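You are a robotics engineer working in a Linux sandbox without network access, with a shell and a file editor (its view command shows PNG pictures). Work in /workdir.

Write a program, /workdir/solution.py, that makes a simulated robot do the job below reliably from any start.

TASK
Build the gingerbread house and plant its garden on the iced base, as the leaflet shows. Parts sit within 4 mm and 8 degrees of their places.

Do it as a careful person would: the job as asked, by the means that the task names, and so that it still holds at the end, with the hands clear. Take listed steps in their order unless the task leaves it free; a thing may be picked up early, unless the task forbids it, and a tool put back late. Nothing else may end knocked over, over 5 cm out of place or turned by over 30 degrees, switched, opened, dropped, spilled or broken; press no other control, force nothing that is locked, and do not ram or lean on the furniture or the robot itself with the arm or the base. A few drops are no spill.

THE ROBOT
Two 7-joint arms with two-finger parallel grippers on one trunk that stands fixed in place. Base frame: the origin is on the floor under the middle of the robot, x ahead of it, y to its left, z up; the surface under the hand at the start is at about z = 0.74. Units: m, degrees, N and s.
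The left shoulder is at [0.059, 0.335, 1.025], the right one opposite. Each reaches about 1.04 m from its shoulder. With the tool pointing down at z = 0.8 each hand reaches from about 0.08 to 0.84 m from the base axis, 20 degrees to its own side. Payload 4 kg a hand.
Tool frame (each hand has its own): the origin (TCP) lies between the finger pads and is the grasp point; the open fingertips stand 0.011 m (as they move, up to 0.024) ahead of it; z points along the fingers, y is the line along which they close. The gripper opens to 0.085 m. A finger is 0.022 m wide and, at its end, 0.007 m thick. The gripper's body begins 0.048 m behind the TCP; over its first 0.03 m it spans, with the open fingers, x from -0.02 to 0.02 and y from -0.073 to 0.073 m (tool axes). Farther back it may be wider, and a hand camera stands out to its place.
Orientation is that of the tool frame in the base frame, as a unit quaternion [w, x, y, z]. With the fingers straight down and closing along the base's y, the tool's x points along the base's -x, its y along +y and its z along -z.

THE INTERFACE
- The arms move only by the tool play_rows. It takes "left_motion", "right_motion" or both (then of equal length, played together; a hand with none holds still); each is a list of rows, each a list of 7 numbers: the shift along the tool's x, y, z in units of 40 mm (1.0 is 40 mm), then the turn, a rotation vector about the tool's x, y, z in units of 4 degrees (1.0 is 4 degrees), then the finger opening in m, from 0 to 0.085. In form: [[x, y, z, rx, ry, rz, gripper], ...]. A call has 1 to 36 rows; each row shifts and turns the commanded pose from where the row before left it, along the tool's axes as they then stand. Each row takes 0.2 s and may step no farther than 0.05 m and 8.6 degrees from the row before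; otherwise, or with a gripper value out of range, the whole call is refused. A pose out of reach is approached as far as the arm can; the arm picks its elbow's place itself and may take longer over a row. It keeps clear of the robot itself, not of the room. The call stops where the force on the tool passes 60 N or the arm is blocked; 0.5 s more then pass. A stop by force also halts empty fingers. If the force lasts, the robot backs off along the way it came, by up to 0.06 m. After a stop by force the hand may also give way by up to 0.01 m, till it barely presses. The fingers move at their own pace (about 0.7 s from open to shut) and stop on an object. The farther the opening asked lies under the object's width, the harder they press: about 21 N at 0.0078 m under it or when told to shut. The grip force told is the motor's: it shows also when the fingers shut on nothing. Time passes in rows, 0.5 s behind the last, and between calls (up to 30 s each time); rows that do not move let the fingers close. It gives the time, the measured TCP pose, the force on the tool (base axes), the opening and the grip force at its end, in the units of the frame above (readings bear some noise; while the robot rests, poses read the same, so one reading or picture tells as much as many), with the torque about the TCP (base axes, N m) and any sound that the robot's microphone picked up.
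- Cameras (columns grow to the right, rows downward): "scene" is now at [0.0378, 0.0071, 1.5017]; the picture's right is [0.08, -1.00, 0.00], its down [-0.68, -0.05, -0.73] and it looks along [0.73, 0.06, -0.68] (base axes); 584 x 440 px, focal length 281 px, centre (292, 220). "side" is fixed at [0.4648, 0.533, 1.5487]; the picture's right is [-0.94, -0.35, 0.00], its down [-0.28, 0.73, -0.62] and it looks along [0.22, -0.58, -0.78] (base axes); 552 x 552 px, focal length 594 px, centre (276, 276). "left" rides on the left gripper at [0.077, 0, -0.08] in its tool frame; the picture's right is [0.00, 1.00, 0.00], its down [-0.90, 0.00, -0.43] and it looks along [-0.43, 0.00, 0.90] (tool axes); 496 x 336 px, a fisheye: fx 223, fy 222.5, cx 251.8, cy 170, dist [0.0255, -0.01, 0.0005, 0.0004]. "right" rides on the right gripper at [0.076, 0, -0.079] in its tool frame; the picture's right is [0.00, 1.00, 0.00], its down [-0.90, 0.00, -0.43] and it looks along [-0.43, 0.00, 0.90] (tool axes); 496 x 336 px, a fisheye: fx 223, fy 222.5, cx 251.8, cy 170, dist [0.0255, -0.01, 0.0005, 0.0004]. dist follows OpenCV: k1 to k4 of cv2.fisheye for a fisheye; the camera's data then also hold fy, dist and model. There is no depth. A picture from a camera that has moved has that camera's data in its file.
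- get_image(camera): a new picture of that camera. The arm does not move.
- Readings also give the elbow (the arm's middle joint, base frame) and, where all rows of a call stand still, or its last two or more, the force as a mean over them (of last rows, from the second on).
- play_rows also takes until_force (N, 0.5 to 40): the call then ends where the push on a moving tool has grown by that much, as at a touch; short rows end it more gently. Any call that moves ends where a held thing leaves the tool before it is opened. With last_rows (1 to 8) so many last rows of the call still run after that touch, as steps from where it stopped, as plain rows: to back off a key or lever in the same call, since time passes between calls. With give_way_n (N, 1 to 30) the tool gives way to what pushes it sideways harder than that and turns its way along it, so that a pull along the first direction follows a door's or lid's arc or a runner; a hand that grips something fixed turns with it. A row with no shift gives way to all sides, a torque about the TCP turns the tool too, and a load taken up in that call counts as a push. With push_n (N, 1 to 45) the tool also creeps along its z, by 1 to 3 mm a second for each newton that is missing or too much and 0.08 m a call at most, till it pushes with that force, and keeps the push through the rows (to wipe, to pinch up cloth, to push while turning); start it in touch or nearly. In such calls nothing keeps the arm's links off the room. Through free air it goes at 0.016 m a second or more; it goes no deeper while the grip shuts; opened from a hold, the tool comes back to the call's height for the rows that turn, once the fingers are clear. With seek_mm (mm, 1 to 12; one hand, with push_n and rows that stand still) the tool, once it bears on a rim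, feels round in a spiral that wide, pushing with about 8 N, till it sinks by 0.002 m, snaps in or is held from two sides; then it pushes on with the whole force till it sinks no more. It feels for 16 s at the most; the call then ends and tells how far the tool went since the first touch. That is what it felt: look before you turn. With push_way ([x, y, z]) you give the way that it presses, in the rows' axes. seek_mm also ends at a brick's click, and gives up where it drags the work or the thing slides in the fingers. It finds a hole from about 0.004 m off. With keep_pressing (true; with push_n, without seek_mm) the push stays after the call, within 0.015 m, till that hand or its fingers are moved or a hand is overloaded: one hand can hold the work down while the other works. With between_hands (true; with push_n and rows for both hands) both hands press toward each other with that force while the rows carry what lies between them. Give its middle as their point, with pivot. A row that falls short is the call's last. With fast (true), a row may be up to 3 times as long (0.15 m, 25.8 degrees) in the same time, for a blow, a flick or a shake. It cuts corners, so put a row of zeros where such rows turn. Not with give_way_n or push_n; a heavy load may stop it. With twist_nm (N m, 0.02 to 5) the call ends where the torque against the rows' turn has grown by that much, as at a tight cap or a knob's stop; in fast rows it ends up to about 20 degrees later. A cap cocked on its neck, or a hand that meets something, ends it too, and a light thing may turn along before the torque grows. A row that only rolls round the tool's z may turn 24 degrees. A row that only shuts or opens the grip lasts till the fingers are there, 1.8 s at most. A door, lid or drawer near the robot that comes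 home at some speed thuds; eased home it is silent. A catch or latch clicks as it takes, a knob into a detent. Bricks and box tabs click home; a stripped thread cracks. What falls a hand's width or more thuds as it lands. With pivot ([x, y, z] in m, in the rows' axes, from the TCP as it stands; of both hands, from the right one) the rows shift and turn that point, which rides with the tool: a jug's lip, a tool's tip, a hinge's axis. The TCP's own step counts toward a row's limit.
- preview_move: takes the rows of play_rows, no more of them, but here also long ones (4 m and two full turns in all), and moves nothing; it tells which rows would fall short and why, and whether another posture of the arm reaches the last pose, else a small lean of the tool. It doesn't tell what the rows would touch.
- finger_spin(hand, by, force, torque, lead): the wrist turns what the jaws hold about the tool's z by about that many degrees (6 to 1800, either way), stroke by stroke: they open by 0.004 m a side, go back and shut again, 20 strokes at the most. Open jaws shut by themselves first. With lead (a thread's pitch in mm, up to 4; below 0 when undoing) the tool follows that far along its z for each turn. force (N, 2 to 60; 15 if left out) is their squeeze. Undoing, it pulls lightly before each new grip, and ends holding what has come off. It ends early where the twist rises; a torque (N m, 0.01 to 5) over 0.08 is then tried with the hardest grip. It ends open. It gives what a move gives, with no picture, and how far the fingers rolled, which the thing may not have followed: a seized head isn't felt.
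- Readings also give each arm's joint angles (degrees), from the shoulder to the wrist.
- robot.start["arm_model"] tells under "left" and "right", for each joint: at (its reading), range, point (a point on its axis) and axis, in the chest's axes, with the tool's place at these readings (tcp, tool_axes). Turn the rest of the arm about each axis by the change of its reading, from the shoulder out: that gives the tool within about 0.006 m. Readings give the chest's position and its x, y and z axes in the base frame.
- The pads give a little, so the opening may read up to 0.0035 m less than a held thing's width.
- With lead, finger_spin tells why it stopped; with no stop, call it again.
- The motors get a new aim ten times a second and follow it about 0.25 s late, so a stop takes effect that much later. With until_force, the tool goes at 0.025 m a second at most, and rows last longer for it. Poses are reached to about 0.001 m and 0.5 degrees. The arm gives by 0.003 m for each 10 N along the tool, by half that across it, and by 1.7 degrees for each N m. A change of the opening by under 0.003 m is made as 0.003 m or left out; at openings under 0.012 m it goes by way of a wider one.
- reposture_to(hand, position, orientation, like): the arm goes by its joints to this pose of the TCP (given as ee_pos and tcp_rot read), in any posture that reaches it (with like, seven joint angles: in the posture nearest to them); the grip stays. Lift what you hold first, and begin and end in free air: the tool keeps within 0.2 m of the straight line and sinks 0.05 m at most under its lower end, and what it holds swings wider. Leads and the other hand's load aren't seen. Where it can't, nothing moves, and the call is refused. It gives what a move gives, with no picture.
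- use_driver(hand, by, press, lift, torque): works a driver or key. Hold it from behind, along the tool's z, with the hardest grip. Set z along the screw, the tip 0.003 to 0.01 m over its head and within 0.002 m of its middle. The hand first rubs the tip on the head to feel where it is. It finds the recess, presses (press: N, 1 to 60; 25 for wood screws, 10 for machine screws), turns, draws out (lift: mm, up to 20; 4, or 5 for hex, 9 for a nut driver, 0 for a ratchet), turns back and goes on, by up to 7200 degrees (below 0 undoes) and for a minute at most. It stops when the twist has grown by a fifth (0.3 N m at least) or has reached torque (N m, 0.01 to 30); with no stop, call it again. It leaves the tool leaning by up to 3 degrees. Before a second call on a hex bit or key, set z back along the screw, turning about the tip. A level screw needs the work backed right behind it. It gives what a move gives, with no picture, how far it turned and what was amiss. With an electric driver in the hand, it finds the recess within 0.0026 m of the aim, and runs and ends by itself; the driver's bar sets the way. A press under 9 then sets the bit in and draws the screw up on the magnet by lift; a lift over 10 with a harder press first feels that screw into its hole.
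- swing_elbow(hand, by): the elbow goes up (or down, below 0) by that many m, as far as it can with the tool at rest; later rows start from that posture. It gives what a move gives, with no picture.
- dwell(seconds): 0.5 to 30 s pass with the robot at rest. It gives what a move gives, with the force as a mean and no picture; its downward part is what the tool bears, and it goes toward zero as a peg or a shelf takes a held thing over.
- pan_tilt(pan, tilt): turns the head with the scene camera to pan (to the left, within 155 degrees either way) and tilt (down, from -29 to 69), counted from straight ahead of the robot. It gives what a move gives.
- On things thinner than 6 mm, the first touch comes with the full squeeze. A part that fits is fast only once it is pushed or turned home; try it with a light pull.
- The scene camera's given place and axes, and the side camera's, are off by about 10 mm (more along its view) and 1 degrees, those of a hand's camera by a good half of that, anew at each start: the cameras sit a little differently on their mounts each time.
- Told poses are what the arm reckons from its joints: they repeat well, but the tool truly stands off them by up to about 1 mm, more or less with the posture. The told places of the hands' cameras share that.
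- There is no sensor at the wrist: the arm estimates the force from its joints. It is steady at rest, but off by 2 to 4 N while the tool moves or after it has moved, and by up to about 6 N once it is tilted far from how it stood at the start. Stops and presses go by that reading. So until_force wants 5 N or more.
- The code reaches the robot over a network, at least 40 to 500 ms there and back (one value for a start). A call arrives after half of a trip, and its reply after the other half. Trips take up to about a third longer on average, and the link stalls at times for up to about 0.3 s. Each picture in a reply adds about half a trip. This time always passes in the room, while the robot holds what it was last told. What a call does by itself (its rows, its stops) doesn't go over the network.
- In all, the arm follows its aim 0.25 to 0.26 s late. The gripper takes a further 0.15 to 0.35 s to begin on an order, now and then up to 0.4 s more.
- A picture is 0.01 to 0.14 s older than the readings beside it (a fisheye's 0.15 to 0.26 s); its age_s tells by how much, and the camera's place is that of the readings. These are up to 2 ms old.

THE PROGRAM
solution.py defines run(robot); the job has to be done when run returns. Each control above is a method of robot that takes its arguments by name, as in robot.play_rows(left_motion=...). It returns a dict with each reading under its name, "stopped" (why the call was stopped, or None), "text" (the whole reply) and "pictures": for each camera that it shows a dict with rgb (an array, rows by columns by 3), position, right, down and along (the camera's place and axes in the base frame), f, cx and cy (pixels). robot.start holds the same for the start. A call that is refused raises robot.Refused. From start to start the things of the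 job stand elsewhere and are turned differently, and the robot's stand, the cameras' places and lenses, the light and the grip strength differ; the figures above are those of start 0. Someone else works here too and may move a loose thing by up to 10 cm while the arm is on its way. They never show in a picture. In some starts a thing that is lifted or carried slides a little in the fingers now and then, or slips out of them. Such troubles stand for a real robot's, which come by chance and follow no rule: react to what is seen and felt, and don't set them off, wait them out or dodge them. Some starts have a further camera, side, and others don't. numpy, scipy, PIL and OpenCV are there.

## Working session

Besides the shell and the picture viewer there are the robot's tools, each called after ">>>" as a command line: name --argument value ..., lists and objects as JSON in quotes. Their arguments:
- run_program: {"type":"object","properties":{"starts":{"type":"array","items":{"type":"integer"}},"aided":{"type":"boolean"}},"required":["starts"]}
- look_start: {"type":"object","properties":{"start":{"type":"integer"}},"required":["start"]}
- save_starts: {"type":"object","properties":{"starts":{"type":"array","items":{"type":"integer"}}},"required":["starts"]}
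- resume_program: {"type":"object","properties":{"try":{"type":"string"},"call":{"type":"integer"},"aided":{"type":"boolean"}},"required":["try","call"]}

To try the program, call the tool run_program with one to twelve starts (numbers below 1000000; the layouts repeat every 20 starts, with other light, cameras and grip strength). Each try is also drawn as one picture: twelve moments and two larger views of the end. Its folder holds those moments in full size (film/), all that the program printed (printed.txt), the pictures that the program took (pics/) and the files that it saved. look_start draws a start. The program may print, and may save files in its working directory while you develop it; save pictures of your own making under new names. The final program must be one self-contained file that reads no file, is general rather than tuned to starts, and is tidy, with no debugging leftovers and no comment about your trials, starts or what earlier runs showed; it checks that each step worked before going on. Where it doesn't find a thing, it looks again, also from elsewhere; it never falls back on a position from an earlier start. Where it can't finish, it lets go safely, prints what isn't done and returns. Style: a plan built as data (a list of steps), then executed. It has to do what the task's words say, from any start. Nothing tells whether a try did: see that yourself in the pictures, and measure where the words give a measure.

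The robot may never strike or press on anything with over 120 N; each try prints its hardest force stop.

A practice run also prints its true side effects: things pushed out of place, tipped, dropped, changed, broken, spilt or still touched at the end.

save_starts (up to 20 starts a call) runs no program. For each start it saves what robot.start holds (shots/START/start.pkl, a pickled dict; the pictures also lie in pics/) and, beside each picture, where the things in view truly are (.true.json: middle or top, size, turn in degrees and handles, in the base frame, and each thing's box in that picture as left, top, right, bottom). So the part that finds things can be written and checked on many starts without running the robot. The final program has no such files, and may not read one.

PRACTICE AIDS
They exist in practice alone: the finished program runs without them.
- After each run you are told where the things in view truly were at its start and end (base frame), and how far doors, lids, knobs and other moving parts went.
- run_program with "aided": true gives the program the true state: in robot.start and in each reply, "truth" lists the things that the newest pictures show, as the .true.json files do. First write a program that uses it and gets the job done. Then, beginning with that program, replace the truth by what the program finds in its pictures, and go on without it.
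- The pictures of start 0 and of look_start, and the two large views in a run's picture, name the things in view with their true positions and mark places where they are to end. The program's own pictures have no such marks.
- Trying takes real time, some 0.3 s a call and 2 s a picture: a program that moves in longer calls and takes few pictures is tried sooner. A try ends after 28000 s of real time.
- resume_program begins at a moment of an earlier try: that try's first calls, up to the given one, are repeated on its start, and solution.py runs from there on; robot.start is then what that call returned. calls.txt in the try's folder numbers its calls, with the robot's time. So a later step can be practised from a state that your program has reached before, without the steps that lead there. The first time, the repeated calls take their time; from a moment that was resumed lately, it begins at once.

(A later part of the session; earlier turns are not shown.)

View /workdir/v/a.png

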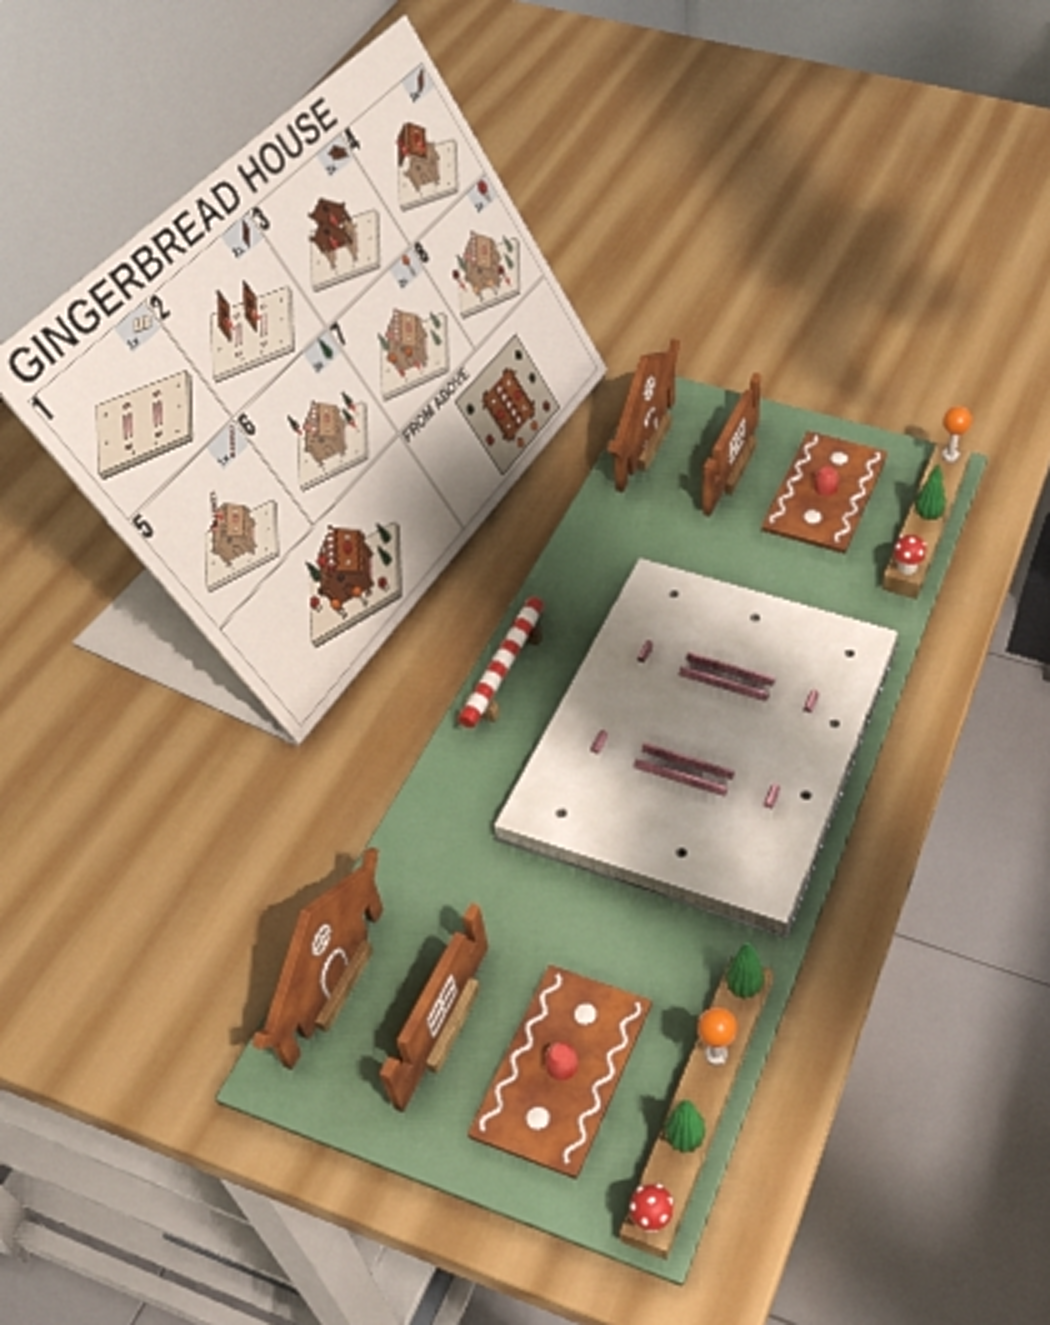

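```bash
cd /workdir; grep -v START truth_all.txt | sort | uniq -c; grep START truth_all.txt | cut -c1-60; python3 -c "
import cv2,pickle,numpy as np
ims=[]
for s in range(20):
    d=pickle.load(open(f'shots/{s}/start.pkl','rb'))
    im=d['pictures']['side']['rgb'][:,:,::-1]
    ims.append(cv2.resize(im,(380,380),interpolation=cv2.INTER_AREA))
    print(s,[(c,p['rgb'].shape,p['f']) for c,p in d['pictures'].items()], d['pictures']['side']['position'])
cv2.imwrite('v/a.png',np.vstack([np.hstack(ims[i*5:i*5+5]) for i in range(4)]))
"
```

```text
     20     gingerbread gable [0.793, -0.255, 0.792] [0.133, 0.006, 0.088] -90.0 0 [0.748, 0.836] 
     20     gingerbread gable [0.793, 0.235, 0.792] [0.133, 0.006, 0.088] -90.0 0 [0.748, 0.836] 
     20     gingerbread roof [0.648, -0.255, 0.759] [0.065, 0.11, 0.023] 0.0 0 [0.748, 0.771] 
     20     gingerbread roof [0.648, 0.235, 0.759] [0.065, 0.11, 0.023] 0.0 0 [0.748, 0.771] 
     20     gingerbread wall [0.723, -0.255, 0.773] [0.11, 0.006, 0.05] -90.0 0 [0.748, 0.798] 
     20     gingerbread wall [0.723, 0.235, 0.773] [0.11, 0.006, 0.05] -90.0 0 [0.748, 0.798] 
     20     green work board [0.683, -0.01, 0.752] [0.66, 0.28, 0.024] -90.0 0 [0.74, 0.764] 
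     20     iced base [0.653, -0.01, 0.759] [0.244, 0.194, 0.022] -90.0 0 [0.748, 0.77] 
     20     orange lollipop [0.568, -0.31, 0.78] [0.02, 0.02, 0.059] -90.0 0 [0.751, 0.81] 
     20     orange lollipop [0.568, 0.203, 0.78] [0.02, 0.02, 0.059] -90.0 0 [0.751, 0.81] 
     20     peppermint stick [0.799, -0.01, 0.764] [0.012, 0.11, 0.012] 0.0 9 [0.757, 0.771] 
     20     red toadstool [0.568, -0.19, 0.771] [0.022, 0.022, 0.04] -90.0 0 [0.751, 0.791] 
     20     red toadstool [0.568, 0.299, 0.771] [0.022, 0.022, 0.04] -90.0 0 [0.751, 0.791] 
     20     sugar tree [0.568, -0.25, 0.78] [0.022, 0.022, 0.059] -90.0 0 [0.751, 0.81] 
     20     sugar tree [0.568, 0.155, 0.78] [0.022, 0.022, 0.059] -90.0 0 [0.751, 0.81] 
     20     sugar tree [0.568, 0.251, 0.78] [0.022, 0.022, 0.059] -90.0 0 [0.751, 0.81] 
START 0 ['scene', 'right', 'left', 'side'] [0.4211, 0.1846, 
START 1 ['scene', 'right', 'left', 'side'] [0.4263, 0.1722, 
START 2 ['scene', 'right', 'left', 'side'] [0.5156, 0.1713, 
START 3 ['scene', 'right', 'left', 'side'] [0.4859, 0.2433, 
START 4 ['scene', 'right', 'left', 'side'] [0.4356, 0.147, 1
START 5 ['scene', 'right', 'left', 'side'] [0.482, 0.2507, 1
START 6 ['scene', 'right', 'left', 'side'] [0.4388, 0.1378, 
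START 7 ['scene', 'right', 'left', 'side'] [0.5178, 0.1661, 
START 8 ['scene', 'right', 'left', 'side'] [0.4883, 0.2382, 
START 9 ['scene', 'right', 'left', 'side'] [0.4134, 0.2011, 
START 10 ['scene', 'right', 'left', 'side'] [0.4289, 0.1661,
START 11 ['scene', 'right', 'left', 'side'] [0.4391, 0.1399,
START 12 ['scene', 'right', 'left', 'side'] [0.4293, 0.1645,
START 13 ['scene', 'right', 'left', 'side'] [0.5073, 0.1945,
START 14 ['scene', 'right', 'left', 'side'] [0.4991, 0.214, 
START 15 ['scene', 'right', 'left', 'side'] [0.5104, 0.1878,
START 16 ['scene', 'right', 'left', 'side'] [0.5026, 0.2059,
START 17 ['scene', 'right', 'left', 'side'] [0.4169, 0.1945,
START 18 ['scene', 'right', 'left', 'side'] [0.4775, 0.26, 1
START 19 ['scene', 'right', 'left', 'side'] [0.4864, 0.2413,
0 [('scene', (440, 584, 3), 281.1), ('right', (336, 496, 3), 223.0), ('left', (336, 496, 3), 223.0), ('side', (552, 552, 3), 594.3)] [0.4648 0.533  1.5487]
1 [('scene', (440, 584, 3), 267.8), ('right', (336, 496, 3), 223.0), ('left', (336, 496, 3), 223.0), ('side', (552, 552, 3), 452.5)] [ 0.6923 -0.7662  1.361 ]
2 [('scene', (440, 584, 3), 244.6), ('right', (336, 496, 3), 223.0), ('left', (336, 496, 3), 223.0), ('side', (552, 552, 3), 758.3)] [0.0137 0.744  2.1973]
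3 [('scene', (440, 584, 3), 287.7), ('right', (336, 496, 3), 223.0), ('left', (336, 496, 3), 223.0), ('side', (552, 552, 3), 561.2)] [0.4922 0.6432 1.3981]
4 [('scene', (440, 584, 3), 224.7), ('right', (336, 496, 3), 223.0), ('left', (336, 496, 3), 223.0), ('side', (552, 552, 3), 508.3)] [ 0.9181 -0.482   1.5788]
5 [('scene', (440, 584, 3), 289.6), ('right', (336, 496, 3), 223.0), ('left', (336, 496, 3), 223.0), ('side', (552, 552, 3), 758.3)] [ 0.1996 -0.884   1.59  ]
6 [('scene', (440, 584, 3), 255.9), ('right', (336, 496, 3), 223.0), ('left', (336, 496, 3), 223.0), ('side', (552, 552, 3), 758.3)] [0.4576 0.845  1.7468]
7 [('scene', (440, 584, 3), 224.5), ('right', (336, 496, 3), 223.0), ('left', (336, 496, 3), 223.0), ('side', (552, 552, 3), 758.3)] [ 0.2616 -1.3883  1.7058]
8 [('scene', (440, 584, 3), 286.2), ('right', (336, 496, 3), 223.0), ('left', (336, 496, 3), 223.0), ('side', (552, 552, 3), 590.6)] [0.5927 0.5036 1.5824]
9 [('scene', (440, 584, 3), 290.8), ('right', (336, 496, 3), 223.0), ('left', (336, 496, 3), 223.0), ('side', (552, 552, 3), 504.1)] [0.3532 0.6185 1.4334]
10 [('scene', (440, 584, 3), 221.1), ('right', (336, 496, 3), 223.0), ('left', (336, 496, 3), 223.0), ('side', (552, 552, 3), 542.1)] [ 1.1017 -0.3843  1.5045]
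11 [('scene', (440, 584, 3), 222.6), ('right', (336, 496, 3), 223.0), ('left', (336, 496, 3), 223.0), ('side', (552, 552, 3), 561.9)] [0.3703 0.5956 1.4645]
12 [('scene', (440, 584, 3), 301.3), ('right', (336, 496, 3), 223.0), ('left', (336, 496, 3), 223.0), ('side', (552, 552, 3), 586.7)] [ 0.3673 -0.6505  1.3804]
13 [('scene', (440, 584, 3), 234.5), ('right', (336, 496, 3), 223.0), ('left', (336, 496, 3), 223.0), ('side', (552, 552, 3), 588.0)] [0.6359 0.5703 1.5341]
14 [('scene', (440, 584, 3), 266.2), ('right', (336, 496, 3), 223.0), ('left', (336, 496, 3), 223.0), ('side', (552, 552, 3), 547.3)] [ 0.3639 -0.6772  1.3449]
15 [('scene', (440, 584, 3), 289.8), ('right', (336, 496, 3), 223.0), ('left', (336, 496, 3), 223.0), ('side', (552, 552, 3), 758.3)] [ 0.183  -0.9534  1.4869]
16 [('scene', (440, 584, 3), 251.7), ('right', (336, 496, 3), 223.0), ('left', (336, 496, 3), 223.0), ('side', (552, 552, 3), 581.1)] [ 0.4469 -0.4597  1.6165]
17 [('scene', (440, 584, 3), 286.3), ('right', (336, 496, 3), 223.0), ('left', (336, 496, 3), 223.0), ('side', (552, 552, 3), 592.2)] [0.5296 0.4977 1.6106]
18 [('scene', (440, 584, 3), 296.8), ('right', (336, 496, 3), 223.0), ('left', (336, 496, 3), 223.0), ('side', (552, 552, 3), 758.3)] [0.4918 0.7931 1.8385]
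19 [('scene', (440, 584, 3), 220.1), ('right', (336, 496, 3), 223.0), ('left', (336, 496, 3), 223.0), ('side', (552, 552, 3), 595.2)] [ 0.4228 -0.6733  1.4242]
```

View /workdir/v/a.png

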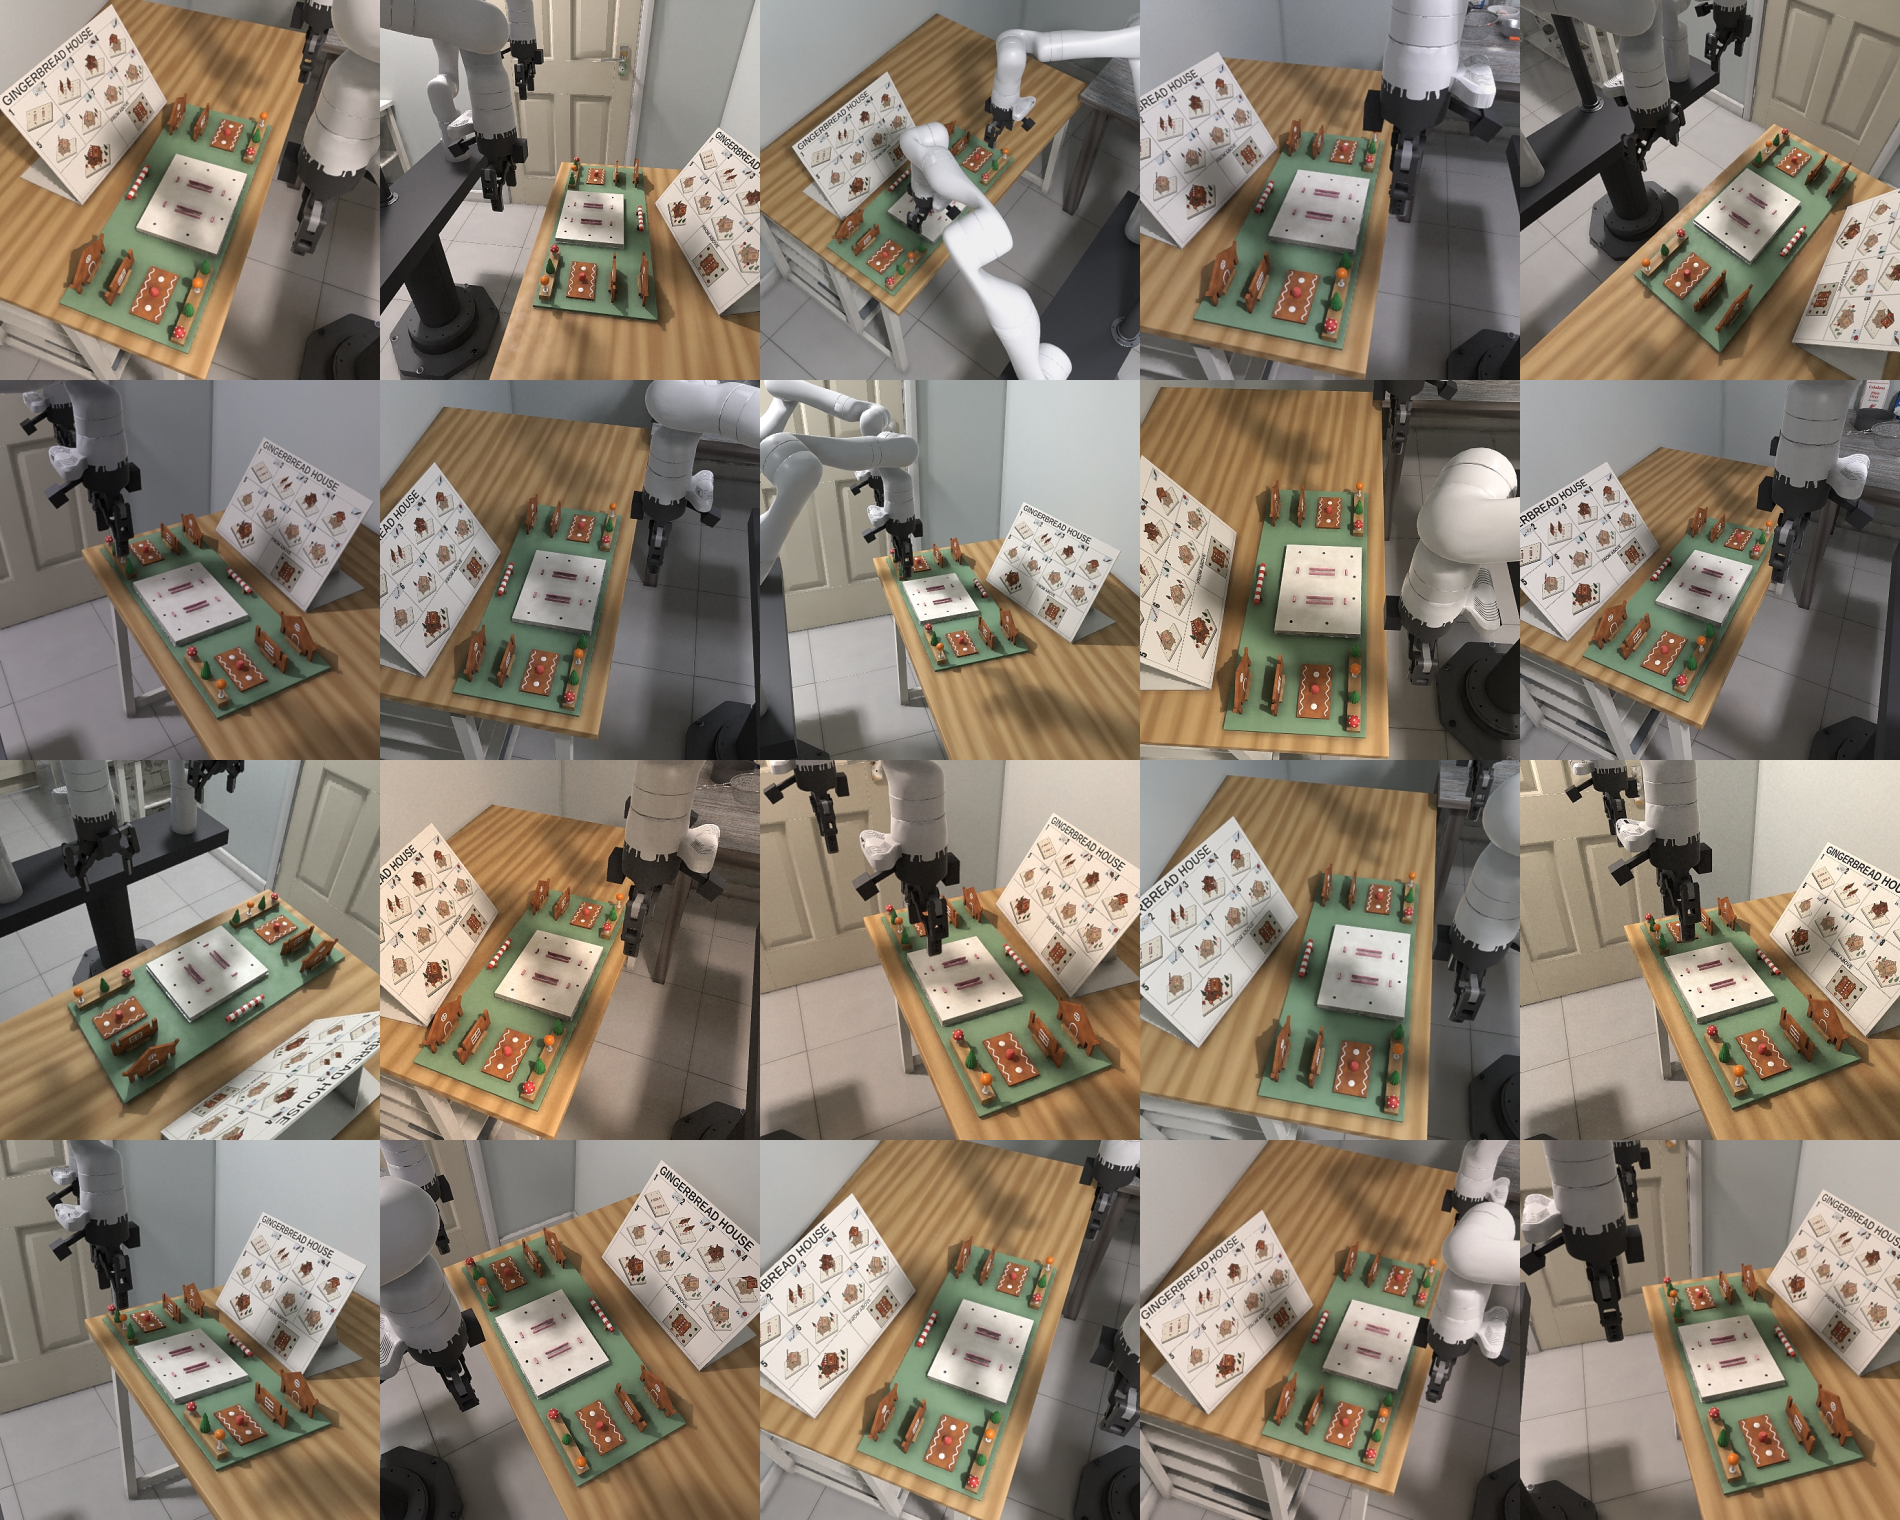

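```bash
cd /workdir; mkdir -p dev; cat > dev/lib0.py <<'EOF'
import math, pickle, time
import numpy as np, cv2
from scipy.spatial.transform import Rotation as Rot

def quat_R(q):
    return Rot.from_quat([q[1], q[2], q[3], q[0]]).as_matrix()
def R_quat(R):
    x,y,z,w = Rot.from_matrix(R).as_quat(); return [float(w),float(x),float(y),float(z)]
def Rx(d): return Rot.from_euler('x', d, degrees=True).as_matrix()
def Ry(d): return Rot.from_euler('y', d, degrees=True).as_matrix()
def Rz(d): return Rot.from_euler('z', d, degrees=True).as_matrix()
DOWN = np.diag([-1.0, 1.0, -1.0])
def down(yaw=0): return Rz(yaw) @ DOWN

class Bot:
    def __init__(s, robot):
        s.r = robot; s.last = robot.start; s.n = 0; s.shots = []
        s.g = {h: min(0.085, robot.start[h+'_grip_width']) for h in ('left','right')}
    def pose(s, h):
        return np.array(s.last[h+'_ee_pos']), quat_R(s.last[h+'_tcp_rot'])
    def rows(s, h, pts, g, step=0.04, turn=7.0):
        p, R = s.pose(h); out = []
        for p1, R1 in pts:
            p1 = np.array(p1, float)
            rv = Rot.from_matrix(R.T @ R1).as_rotvec()
            n = max(1, int(math.ceil(max(np.linalg.norm(p1-p)/step, np.degrees(np.linalg.norm(rv))/turn))))
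            d = (p1-p)/n; dR = Rot.from_rotvec(rv/n).as_matrix()
            for i in range(n):
                out.append([*map(float, R.T@d/0.04), *map(float, np.degrees(rv/n)/4), float(g)])
                R = R @ dR
            p = p1
        return out
    def go(s, h, p, R=None, g=None, step=0.04, turn=7.0, via=(), **kw):
        if R is None: R = s.pose(h)[1]
        if g is None: g = s.g[h]
        s.g[h] = g
        rows = s.rows(h, list(via)+[(p, R)], g, step, turn)
        for i in range(0, len(rows), 36):
            s.last = s.r.play_rows(**{h+'_motion': rows[i:i+36]}, **kw)
            if s.last['stopped']: break
        q, Q = s.pose(h)
        print(f"[{s.last['time']:.1f}] go {h} to {np.round(p,4)} err {np.round((q-p)*1000,1)} rot {np.round(np.degrees(Rot.from_matrix(Q@R.T).as_rotvec()),2)} F {s.last[h+'_ft_force']} w {s.last[h+'_grip_width']} gf {s.last[h+'_grip_force']} stop {s.last['stopped']} pics {list(s.last.get('pictures',{}))}")
        return s.last
    def grip(s, h, g):
        s.g[h] = g
        s.last = s.r.play_rows(**{h+'_motion': [[0,0,0,0,0,0,g]]})
        print(f"[{s.last['time']:.1f}] grip {h} {g} w {s.last[h+'_grip_width']} gf {s.last[h+'_grip_force']} F {s.last[h+'_ft_force']} pos {s.last[h+'_ee_pos']}")
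        return s.last
    def shot(s, cam, tag=''):
        r = s.r.get_image(camera=cam)
        pic = r['pictures'][cam]
        rec = dict(pic); rec['tag'] = tag; rec['cam'] = cam
        rec['state'] = {k: v for k, v in s.last.items() if k not in ('pictures','text','arm_model')}
        rec['truth'] = r.get('truth')
        s.shots.append(rec)
        pickle.dump(s.shots, open('shots.pkl','wb'))
        return r
EOF
cat > dev/e1.py <<'EOF'
def run(robot):
    b = Bot(robot)
    r = b.go('right', [0.55,-0.3,1.05], down(0)); print(r['text']); print(r.keys())
    r = b.shot('right'); print(r['text'], r.keys())
    for y in (0.10, 0.0, -0.10):
        b.go('left', [0.78,y,1.0], Ry(-25)@down(0)); b.shot('left','leaf')
    for y in (-0.10, 0.0, 0.10):
        b.go('left', [0.80,y,0.90], Ry(-25)@down(0)); b.shot('left','leaf')
    b.go('left', [0.70,0.0,0.92], down(0)); b.shot('left','base')
    b.go('left', [0.68,0.0,0.82], down(0)); b.shot('left','base')
    b.go('left', [0.68,0.0,0.92], down(0))
    b.go('left', [0.68,0.235,0.92], down(0)); b.shot('left','parts')
    b.go('left', [0.60,0.235,0.86], down(0)); b.shot('left','parts')
EOF
cat dev/lib0.py dev/e1.py > solution.py
```

```text
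(no output)
```

>>> run_program --starts '[0]' --aided true

```text
start 0: the program ran to its end; ended at 25 s after 23 calls; force stops 0; side effects: none; picture: runs/002_start0/film.png
truly, at the start (base frame, m): gingerbread wall middle [0.723, 0.235, 0.773], turned -90.0 degrees; gingerbread gable middle [0.793, 0.235, 0.792], turned -90.0 degrees; gingerbread roof middle [0.648, 0.235, 0.759], turned 0.0 degrees; gingerbread wall middle [0.723, -0.255, 0.773], turned -90.0 degrees; gingerbread gable middle [0.793, -0.255, 0.792], turned -90.0 degrees; gingerbread roof middle [0.648, -0.255, 0.759], turned 0.0 degrees; peppermint stick middle [0.799, -0.01, 0.764], turned 0.0 degrees; sugar tree middle [0.568, 0.155, 0.78], turned -90.0 degrees; sugar tree middle [0.568, 0.251, 0.78], turned -90.0 degrees; sugar tree middle [0.568, -0.25, 0.78], turned -90.0 degrees; orange lollipop middle [0.568, 0.203, 0.78], turned -90.0 degrees; orange lollipop middle [0.568, -0.31, 0.78], turned -90.0 degrees; red toadstool middle [0.568, 0.299, 0.771], turned -90.0 degrees; red toadstool middle [0.568, -0.19, 0.771], turned -90.0 degrees; iced base middle [0.653, -0.01, 0.759], turned -90.0 degrees; green work board middle [0.683, -0.01, 0.752], turned -90.0 degrees
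truly, at the end (base frame, m): gingerbread wall middle [0.723, 0.235, 0.773], turned -90.0 degrees; gingerbread gable middle [0.793, 0.235, 0.792], turned -90.0 degrees; gingerbread roof middle [0.648, 0.235, 0.759], turned 0.0 degrees; gingerbread wall middle [0.723, -0.255, 0.773], turned -90.0 degrees; gingerbread gable middle [0.793, -0.255, 0.792], turned -90.0 degrees; gingerbread roof middle [0.648, -0.255, 0.759], turned 0.0 degrees; peppermint stick middle [0.799, -0.01, 0.764], turned 0.0 degrees; sugar tree middle [0.568, 0.155, 0.78], turned -90.0 degrees; sugar tree middle [0.568, 0.251, 0.78], turned -90.0 degrees; sugar tree middle [0.568, -0.25, 0.78], turned -90.0 degrees; orange lollipop middle [0.568, 0.203, 0.78], turned -90.0 degrees; orange lollipop middle [0.568, -0.31, 0.78], turned -90.0 degrees; red toadstool middle [0.568, 0.299, 0.771], turned -90.0 degrees; red toadstool middle [0.568, -0.19, 0.771], turned -90.0 degrees; iced base middle [0.653, -0.01, 0.759], turned -90.0 degrees; green work board middle [0.683, -0.01, 0.752], turned -90.0 degrees
0.1551, 0.3459, 1.4339]
right_ee_pos: [0.5501, -0.3001, 1.0503]
right_tcp_rot: [-0.001, -0.001, 1.0, 0.003]
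right_ft_force: [-0.1, 0.0, -2.1]
right_wrist_torque: [0.03, 0.05, 0.04]
right_grip_width: 0.0853
right_grip_force: 0.0
right_joint angles: [-27.5, 36.5, -59.4, 71.5, 30.5, 88.1, 152.8]
right_elbow: [0.2738, -0.4509, 1.3661]
right joints allow a turn about the tool's z of: [360.0, -40.0]
chest position: [0.0, 0.0001, 1.0247]
chest axes: [[1.0, 0.0, 0.0], [0.0, 1.0, 0.0], [0.0, 0.0, 1.0]]
head pan, tilt: [4.4, 42.8]
dict_keys(['stopped', 'text', 'time', 'left_ee_pos', 'left_tcp_rot', 'left_ft_force', 'left_wrist_torque', 'left_grip_width', 'left_grip_force', 'left_joint angles', 'left_elbow', 'right_ee_pos', 'right_tcp_rot', 'right_ft_force', 'right_wrist_torque', 'right_grip_width', 'right_grip_force', 'right_joint angles', 'right_elbow', "right joints allow a turn about the tool's z of", 'chest position', 'chest axes', 'head pan, tilt', 'truth', 'pictures'])
taken dict_keys(['stopped', 'text', 'taken', 'truth', 'pictures'])
[4.2] go left to [0.78 0.1  1.  ] err [ 0.2 -0.1 -0.3] rot [0.  0.4 0. ] F [0.0, -0.2, 0.2] w 0.0853 gf 0.1 stop None pics []
[5.8] go left to [0.78 0.   1.  ] err [-0.6  0.3  0.3] rot [ 0.09 -0.41  0.14] F [0.9, -0.5, 1.1] w 0.0853 gf 0.0 stop None pics []
[7.7] go left to [ 0.78 -0.1   1.  ] err [-1.2 65.4 -0.6] rot [-0.11 -0.54 -0.02] F [0.7, 1.5, 0.1] w 0.0853 gf 0.1 stop None pics []
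[10.0] go left to [ 0.8 -0.1  0.9] err [-18.4  50.6  75. ] rot [-0.14 -0.77  0.09] F [0.0, -0.7, 0.3] w 0.0853 gf 0.0 stop None pics []
[12.0] go left to [0.8 0.  0.9] err [ 1.2 -0.3 -1. ] rot [-0.12 -0.18 -0.5 ] F [-0.2, -0.5, 0.9] w 0.0853 gf 0.1 stop None pics []
[14.3] go left to [0.8 0.1 0.9] err [-0.3 -1.6 -0.1] rot [0.09 0.18 0.14] F [0.8, 0.0, -0.2] w 0.0853 gf 0.1 stop None pics []
[17.5] go left to [0.7  0.   0.92] err [13.2 15.9 -2.3] rot [-0.23 -3.67  0.23] F [0.9, -1.1, -0.4] w 0.0853 gf 0.0 stop None pics []
[19.4] go left to [0.68 0.   0.82] err [0.2 0.6 0.6] rot [-0.11  0.    0.  ] F [0.0, -1.9, -0.4] w 0.0853 gf 0.1 stop None pics []
[21.0] go left to [0.68 0.   0.92] err [ 0.   0.  -0.8] rot [-0.23  0.    0.  ] F [0.0, -0.9, 0.9] w 0.0853 gf 0.2 stop None pics []
[23.1] go left to [0.68  0.235 0.92 ] err [ 0.2 -0.7  1.5] rot [-0.11 -0.23 -0.11] F [0.3, -1.3, 0.0] w 0.0853 gf 0.0 stop None pics []
[24.7] go left to [0.6   0.235 0.86 ] err [0.  0.8 0. ] rot [ 0.46 -0.23 -0.11] F [0.5, -1.2, 0.5] w 0.0853 gf 0.2 stop None pics []
```

```bash
cd /workdir; ls -R runs | head -80; head -30 runs/002_start0/printed.txt; cat runs/002_start0/calls.txt | cut -c1-200
```

```text
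runs:
002_start0

runs/002_start0:
calls.txt
film
film.png
pics
printed.txt
shots.pkl
solution.py

runs/002_start0/film:
00_0s.png
01_0s.png
02_6s.png
03_6s.png
04_12s.png
05_12s.png
06_17s.png
07_17s.png
08_23s.png
09_23s.png
10_25s.png
11_25s.png

runs/002_start0/pics:
000_left.json
000_left.png
000_right.json
000_right.png
000_scene.json
000_scene.png
000_side.json
000_side.png
002_right.json
002_right.png
004_left.json
004_left.png
007_left.json
007_left.png
009_left.json
009_left.png
011_left.json
011_left.png
014_left.json
014_left.png
016_left.json
016_left.png
019_left.json
019_left.png
021_left.json
021_left.png
025_left.json
025_left.png
027_left.json
027_left.png
[1.2] go right to [ 0.55 -0.3   1.05] err [ 0.1 -0.1  0.3] rot [0.34 0.11 0.11] F [-0.1, 0.0, -2.1] w 0.0853 gf 0.0 stop None pics []
time: 1.2
left_ee_pos: [0.421, 0.1846, 1.0749]
left_tcp_rot: [0.0, 0.0, 1.0, 0.0]
left_ft_force: [0.1, -0.4, 0.1]
left_wrist_torque: [0.14, 0.0, -0.07]
left_grip_width: 0.0853
left_grip_force: 0.0
left_joint angles: [-5.5, 13.8, -35.0, 88.0, 8.0, 80.7, 150.0]
left_elbow: [0.1551, 0.3459, 1.4339]
right_ee_pos: [0.5501, -0.3001, 1.0503]
right_tcp_rot: [-0.001, -0.001, 1.0, 0.003]
right_ft_force: [-0.1, 0.0, -2.1]
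right_wrist_torque: [0.03, 0.05, 0.04]
right_grip_width: 0.0853
right_grip_force: 0.0
right_joint angles: [-27.5, 36.5, -59.4, 71.5, 30.5, 88.1, 152.8]
right_elbow: [0.2738, -0.4509, 1.3661]
right joints allow a turn about the tool's z of: [360.0, -40.0]
chest position: [0.0, 0.0001, 1.0247]
chest axes: [[1.0, 0.0, 0.0], [0.0, 1.0, 0.0], [0.0, 0.0, 1.0]]
head pan, tilt: [4.4, 42.8]
dict_keys(['stopped', 'text', 'time', 'left_ee_pos', 'left_tcp_rot', 'left_ft_force', 'left_wrist_torque', 'left_grip_width', 'left_grip_force', 'left_joint angles', 'left_elbow', 'right_ee_pos', 'right_tcp_rot', 'right_ft_force', 'right_wrist_torque', 'right_grip_width', 'right_grip_force', 'right_joint angles', 'right_elbow', "right joints allow a turn about the tool's z of", 'chest position', 'chest axes', 'head pan, tilt', 'truth', 'pictures'])
taken dict_keys(['stopped', 'text', 'taken', 'truth', 'pictures'])
[4.2] go left to [0.78 0.1  1.  ] err [ 0.2 -0.1 -0.3] rot [0.  0.4 0. ] F [0.0, -0.2, 0.2] w 0.0853 gf 0.1 stop None pics []
[5.8] go left to [0.78 0.   1.  ] err [-0.6  0.3  0.3] rot [ 0.09 -0.41  0.14] F [0.9, -0.5, 1.1] w 0.0853 gf 0.0 stop None pics []
[7.7] go left to [ 0.78 -0.1   1.  ] err [-1.2 65.4 -0.6] rot [-0.11 -0.54 -0.02] F [0.7, 1.5, 0.1] w 0.0853 gf 0.1 stop None pics []
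[10.0] go left to [ 0.8 -0.1  0.9] err [-18.4  50.6  75. ] rot [-0.14 -0.77  0.09] F [0.0, -0.7, 0.3] w 0.0853 gf 0.0 stop None pics []
[12.0] go left to [0.8 0.  0.9] err [ 1.2 -0.3 -1. ] rot [-0.12 -0.18 -0.5 ] F [-0.2, -0.5, 0.9] w 0.0853 gf 0.1 stop None pics []
[14.3] go left to [0.8 0.1 0.9] err [-0.3 -1.6 -0.1] rot [0.09 0.18 0.14] F [0.8, 0.0, -0.2] w 0.0853 gf 0.1 stop None pics []
1 1.2 s play_rows
2 1.5 s get_image
3 4.2 s play_rows
4 4.4 s get_image
5 5.8 s play_rows
6 6.0 s get_image
7 7.7 s play_rows
8 8.0 s get_image
9 10.0 s play_rows
10 10.2 s get_image
11 12.0 s play_rows
12 12.2 s get_image
13 14.3 s play_rows
14 14.5 s get_image
15 17.5 s play_rows
16 17.7 s get_image
17 19.4 s play_rows
18 19.6 s get_image
19 21.0 s play_rows
20 23.1 s play_rows
21 23.3 s get_image
22 24.7 s play_rows
23 24.9 s get_image
```

```bash
cd /workdir; cat > dev/view.py <<'EOF'
import pickle, numpy as np, cv2
def project(pic, P):
    P=np.atleast_2d(P)-pic['position']
    X=P@pic['right'];Y=P@pic['down'];Z=P@pic['along']
    if pic.get('model')=='fisheye':
        r=np.hypot(X,Y); th=np.arctan2(r,Z); k=pic['dist']; t2=th*th
        td=th*(1+t2*(k[0]+t2*(k[1]+t2*(k[2]+t2*k[3])))); s=td/np.maximum(r,1e-12)
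        return np.c_[pic['cx']+pic['f']*X*s, pic['cy']+pic['fy']*Y*s]
    return np.c_[pic['cx']+pic['f']*X/Z, pic['cy']+pic['f']*Y/Z]
def rays(pic, uv):
    uv=np.atleast_2d(np.array(uv,float))
    x=(uv[:,0]-pic['cx'])/pic['f']; y=(uv[:,1]-pic['cy'])/pic.get('fy',pic['f'])
    if pic.get('model')=='fisheye':
        td=np.hypot(x,y); th=td.copy(); k=pic['dist']
        for _ in range(8):
            t2=th*th; th=td/(1+t2*(k[0]+t2*(k[1]+t2*(k[2]+t2*k[3]))))
        s=np.sin(th)/np.maximum(td,1e-12); v=np.c_[x*s,y*s,np.cos(th)]
    else:
        v=np.c_[x,y,np.ones_like(x)]; v/=np.linalg.norm(v,axis=1)[:,None]
    return v@np.array([pic['right'],pic['down'],pic['along']])
def rectify(pic, o, u, v, w, h, res):
    """o: top-left point; u: picture right, v: picture down"""
    a,b=np.meshgrid(np.arange(int(w/res))*res,np.arange(int(h/res))*res)
    P=np.array(o)+a[...,None]*np.array(u)+b[...,None]*np.array(v)
    uv=project(pic,P.reshape(-1,3)).reshape(a.shape+(2,)).astype(np.float32)
    return cv2.remap(pic['rgb'],uv[...,0],uv[...,1],cv2.INTER_CUBIC)
def save(name,im): cv2.imwrite('/workdir/v/'+name,im[:,:,::-1] if im.ndim==3 else im)
def up(im,k): return cv2.resize(im,None,fx=k,fy=k,interpolation=cv2.INTER_CUBIC)
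def load(run): return pickle.load(open(f'/workdir/runs/{run}/shots.pkl','rb'))
def grid(ims,n):
    H=max(i.shape[0] for i in ims);W=max(i.shape[1] for i in ims)
    ims=[np.pad(i,((0,H-i.shape[0]),(0,W-i.shape[1]),(0,0))) for i in ims]
    while len(ims)%n: ims.append(np.zeros_like(ims[0]))
    return np.vstack([np.hstack(ims[i:i+n]) for i in range(0,len(ims),n)])
EOF
cd dev; python3 -c "
from view import *
S=load('002_start0')
save('a.png',grid([up(S[i]['rgb'][::-1,::-1],1.8) for i in (2,5,6,4)],2))
save('b.png',grid([up(S[i]['rgb'][::-1,::-1],1.8) for i in (7,8,9,10)],2))
"
```

```text
(no output)
```

View /workdir/v/a.png

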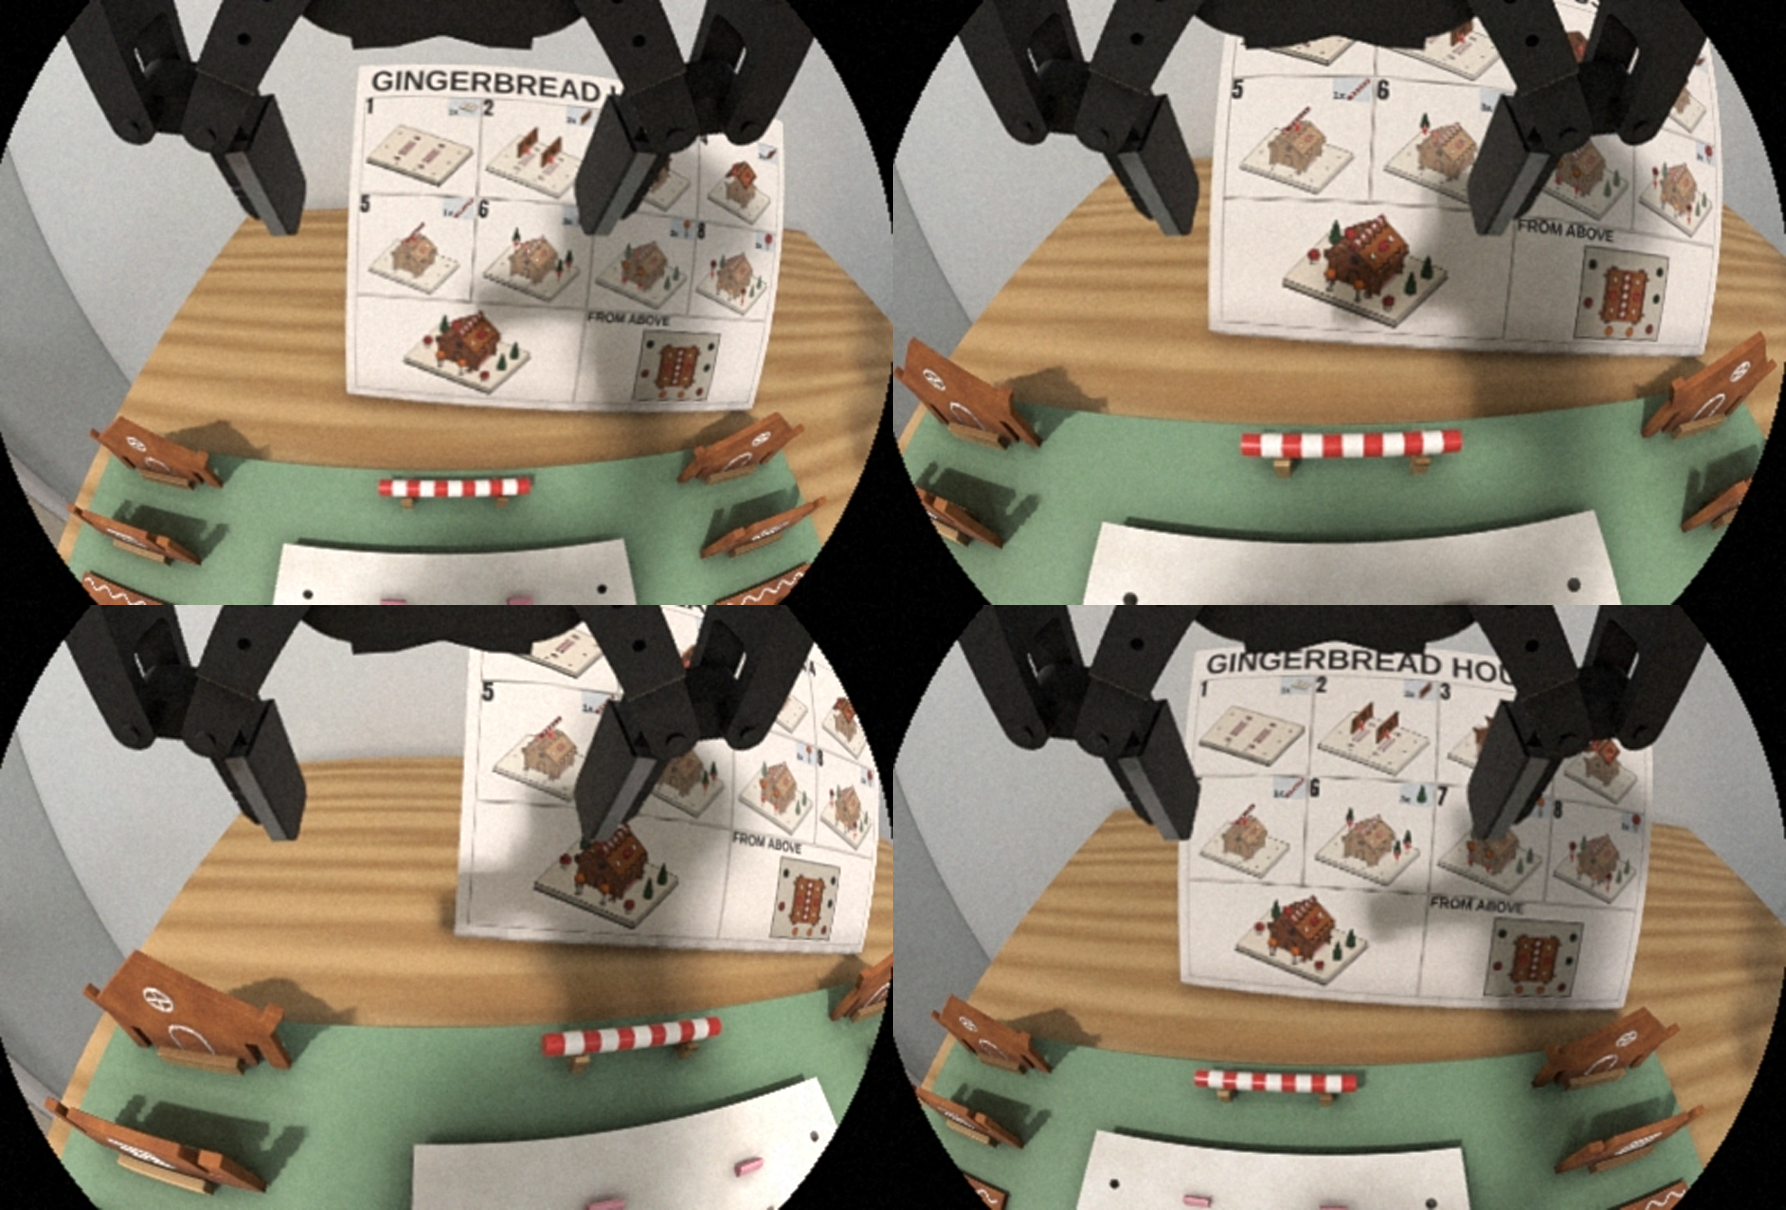

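View /workdir/v/b.png

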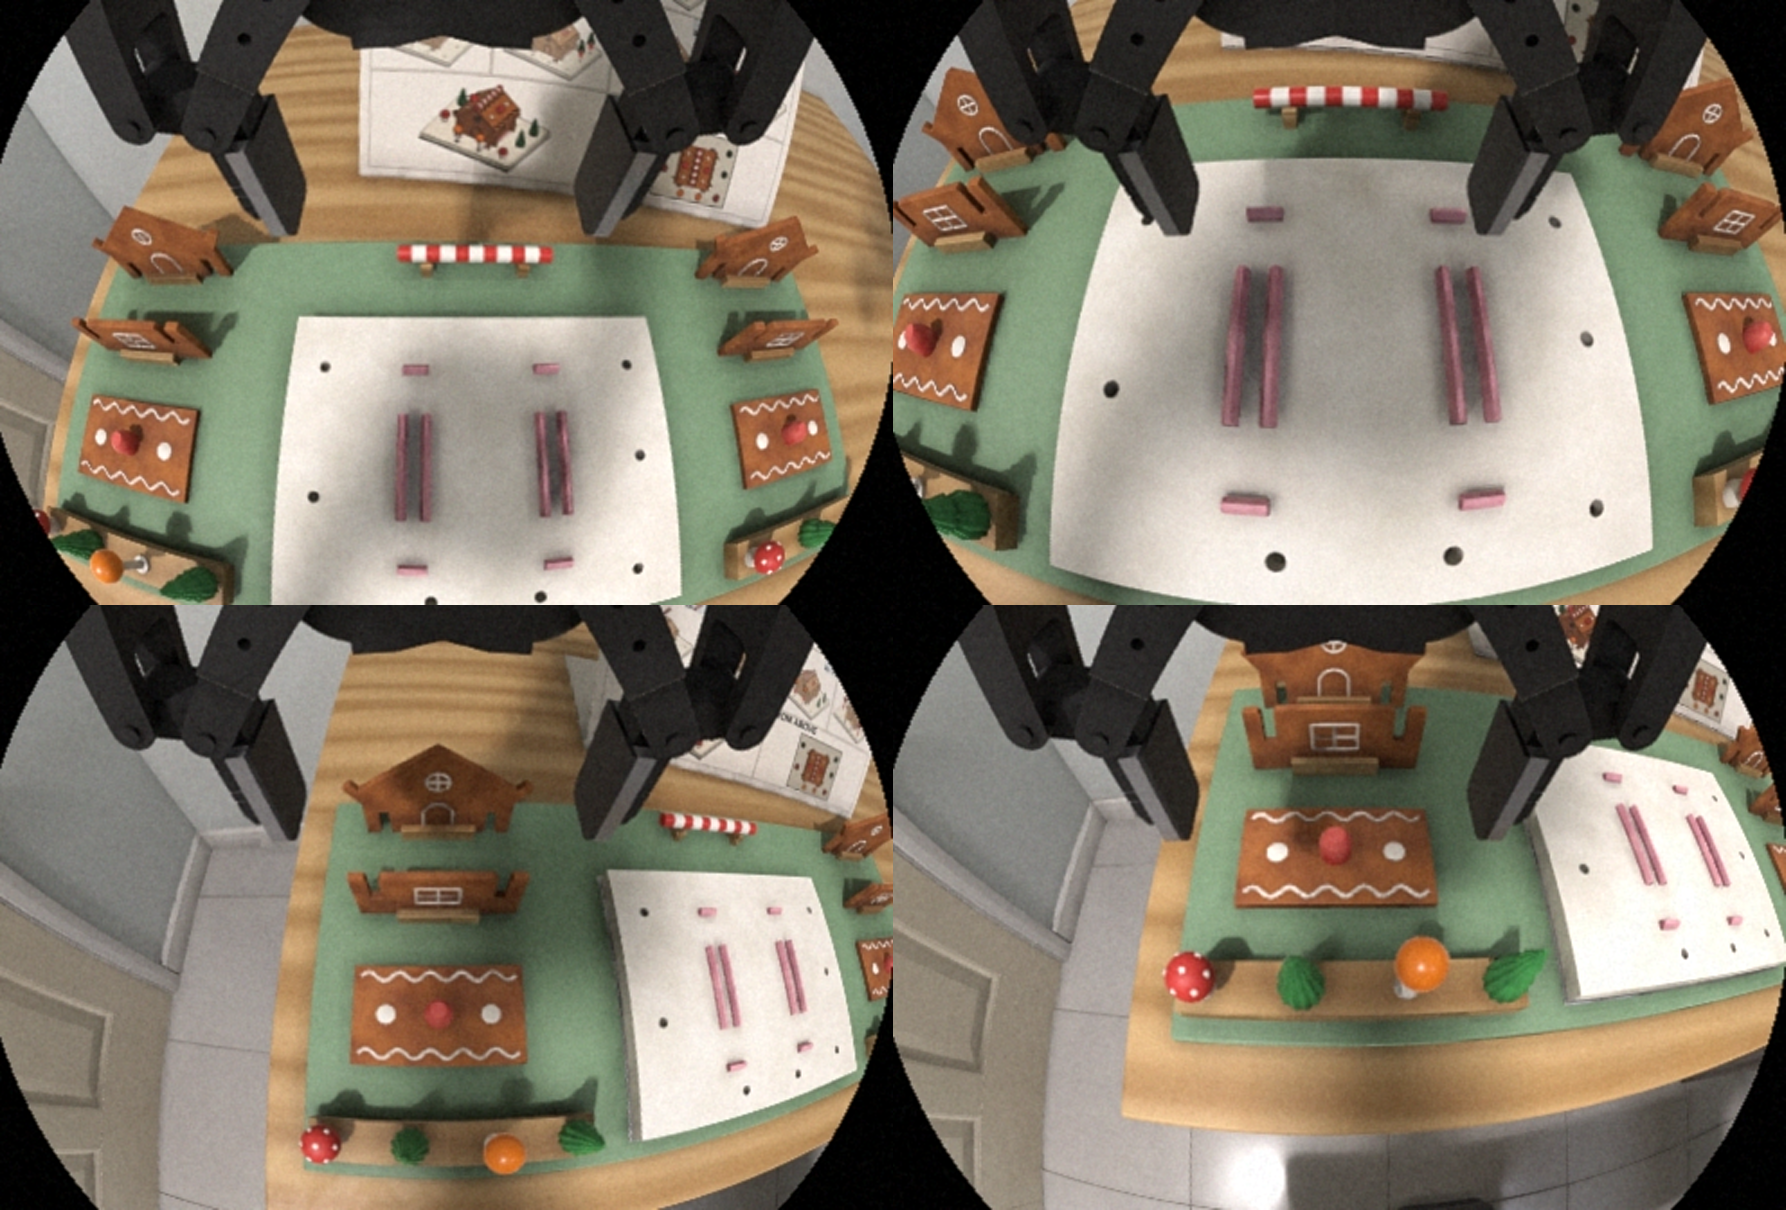

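```bash
cd /workdir/dev; cat >> view.py <<'EOF'
def tri(obs):
    A=np.zeros((3,3));b=np.zeros(3)
    for pic,uv in obs:
        d=rays(pic,uv)[0];M=np.eye(3)-np.outer(d,d);A+=M;b+=M@pic['position']
    return np.linalg.solve(A,b)
def onz(pic,uv,z):
    d=rays(pic,uv); return pic['position']+d*((z-pic['position'][2])/d[:,2])[:,None]
EOF
python3 -c "
from view import *
S=load('002_start0')
def f(x,y,ox,oy): return (495-((x-ox+.5)/1.8-.5),335-((y-oy+.5)/1.8-.5))
BL=tri([(S[2],f(348,393,0,0)),(S[5],f(1210,330,893,0)),(S[6],f(456,935,0,605)),(S[4],f(1182,982,893,605))])
BR=tri([(S[2],f(752,408,0,0)),(S[5],f(1703,354,893,0)),(S[6],f(862,952,0,605)),(S[4],f(1624,1007,893,605))])
p5=tri([(S[2],f(365,204,0,0)),(S[5],f(1238,90,893,0)),(S[6],f(488,692,0,605)),(S[4],f(1203,786,893,605))])
print(BL,BR,p5)
u=(BR-BL)/np.linalg.norm(BR-BL); v=BL-p5; v-=u*(v@u); v/=np.linalg.norm(v); print(u,v,np.cross(u,v))
save('a.png',grid([rectify(S[i],BL-v*0.32-u*0.01,u,v,0.42,0.33,0.0005) for i in (2,4,5,1)],2))
"
```

```text
[0.90116569 0.08506553 0.73939745] [ 0.85859395 -0.33420637  0.7381877 ] [0.99122135 0.06232251 0.88830532]
[-0.10101749 -0.99488051 -0.00287058] [-0.52213134  0.05547142 -0.85105921] [ 0.84686146 -0.08447304 -0.52506188]
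```

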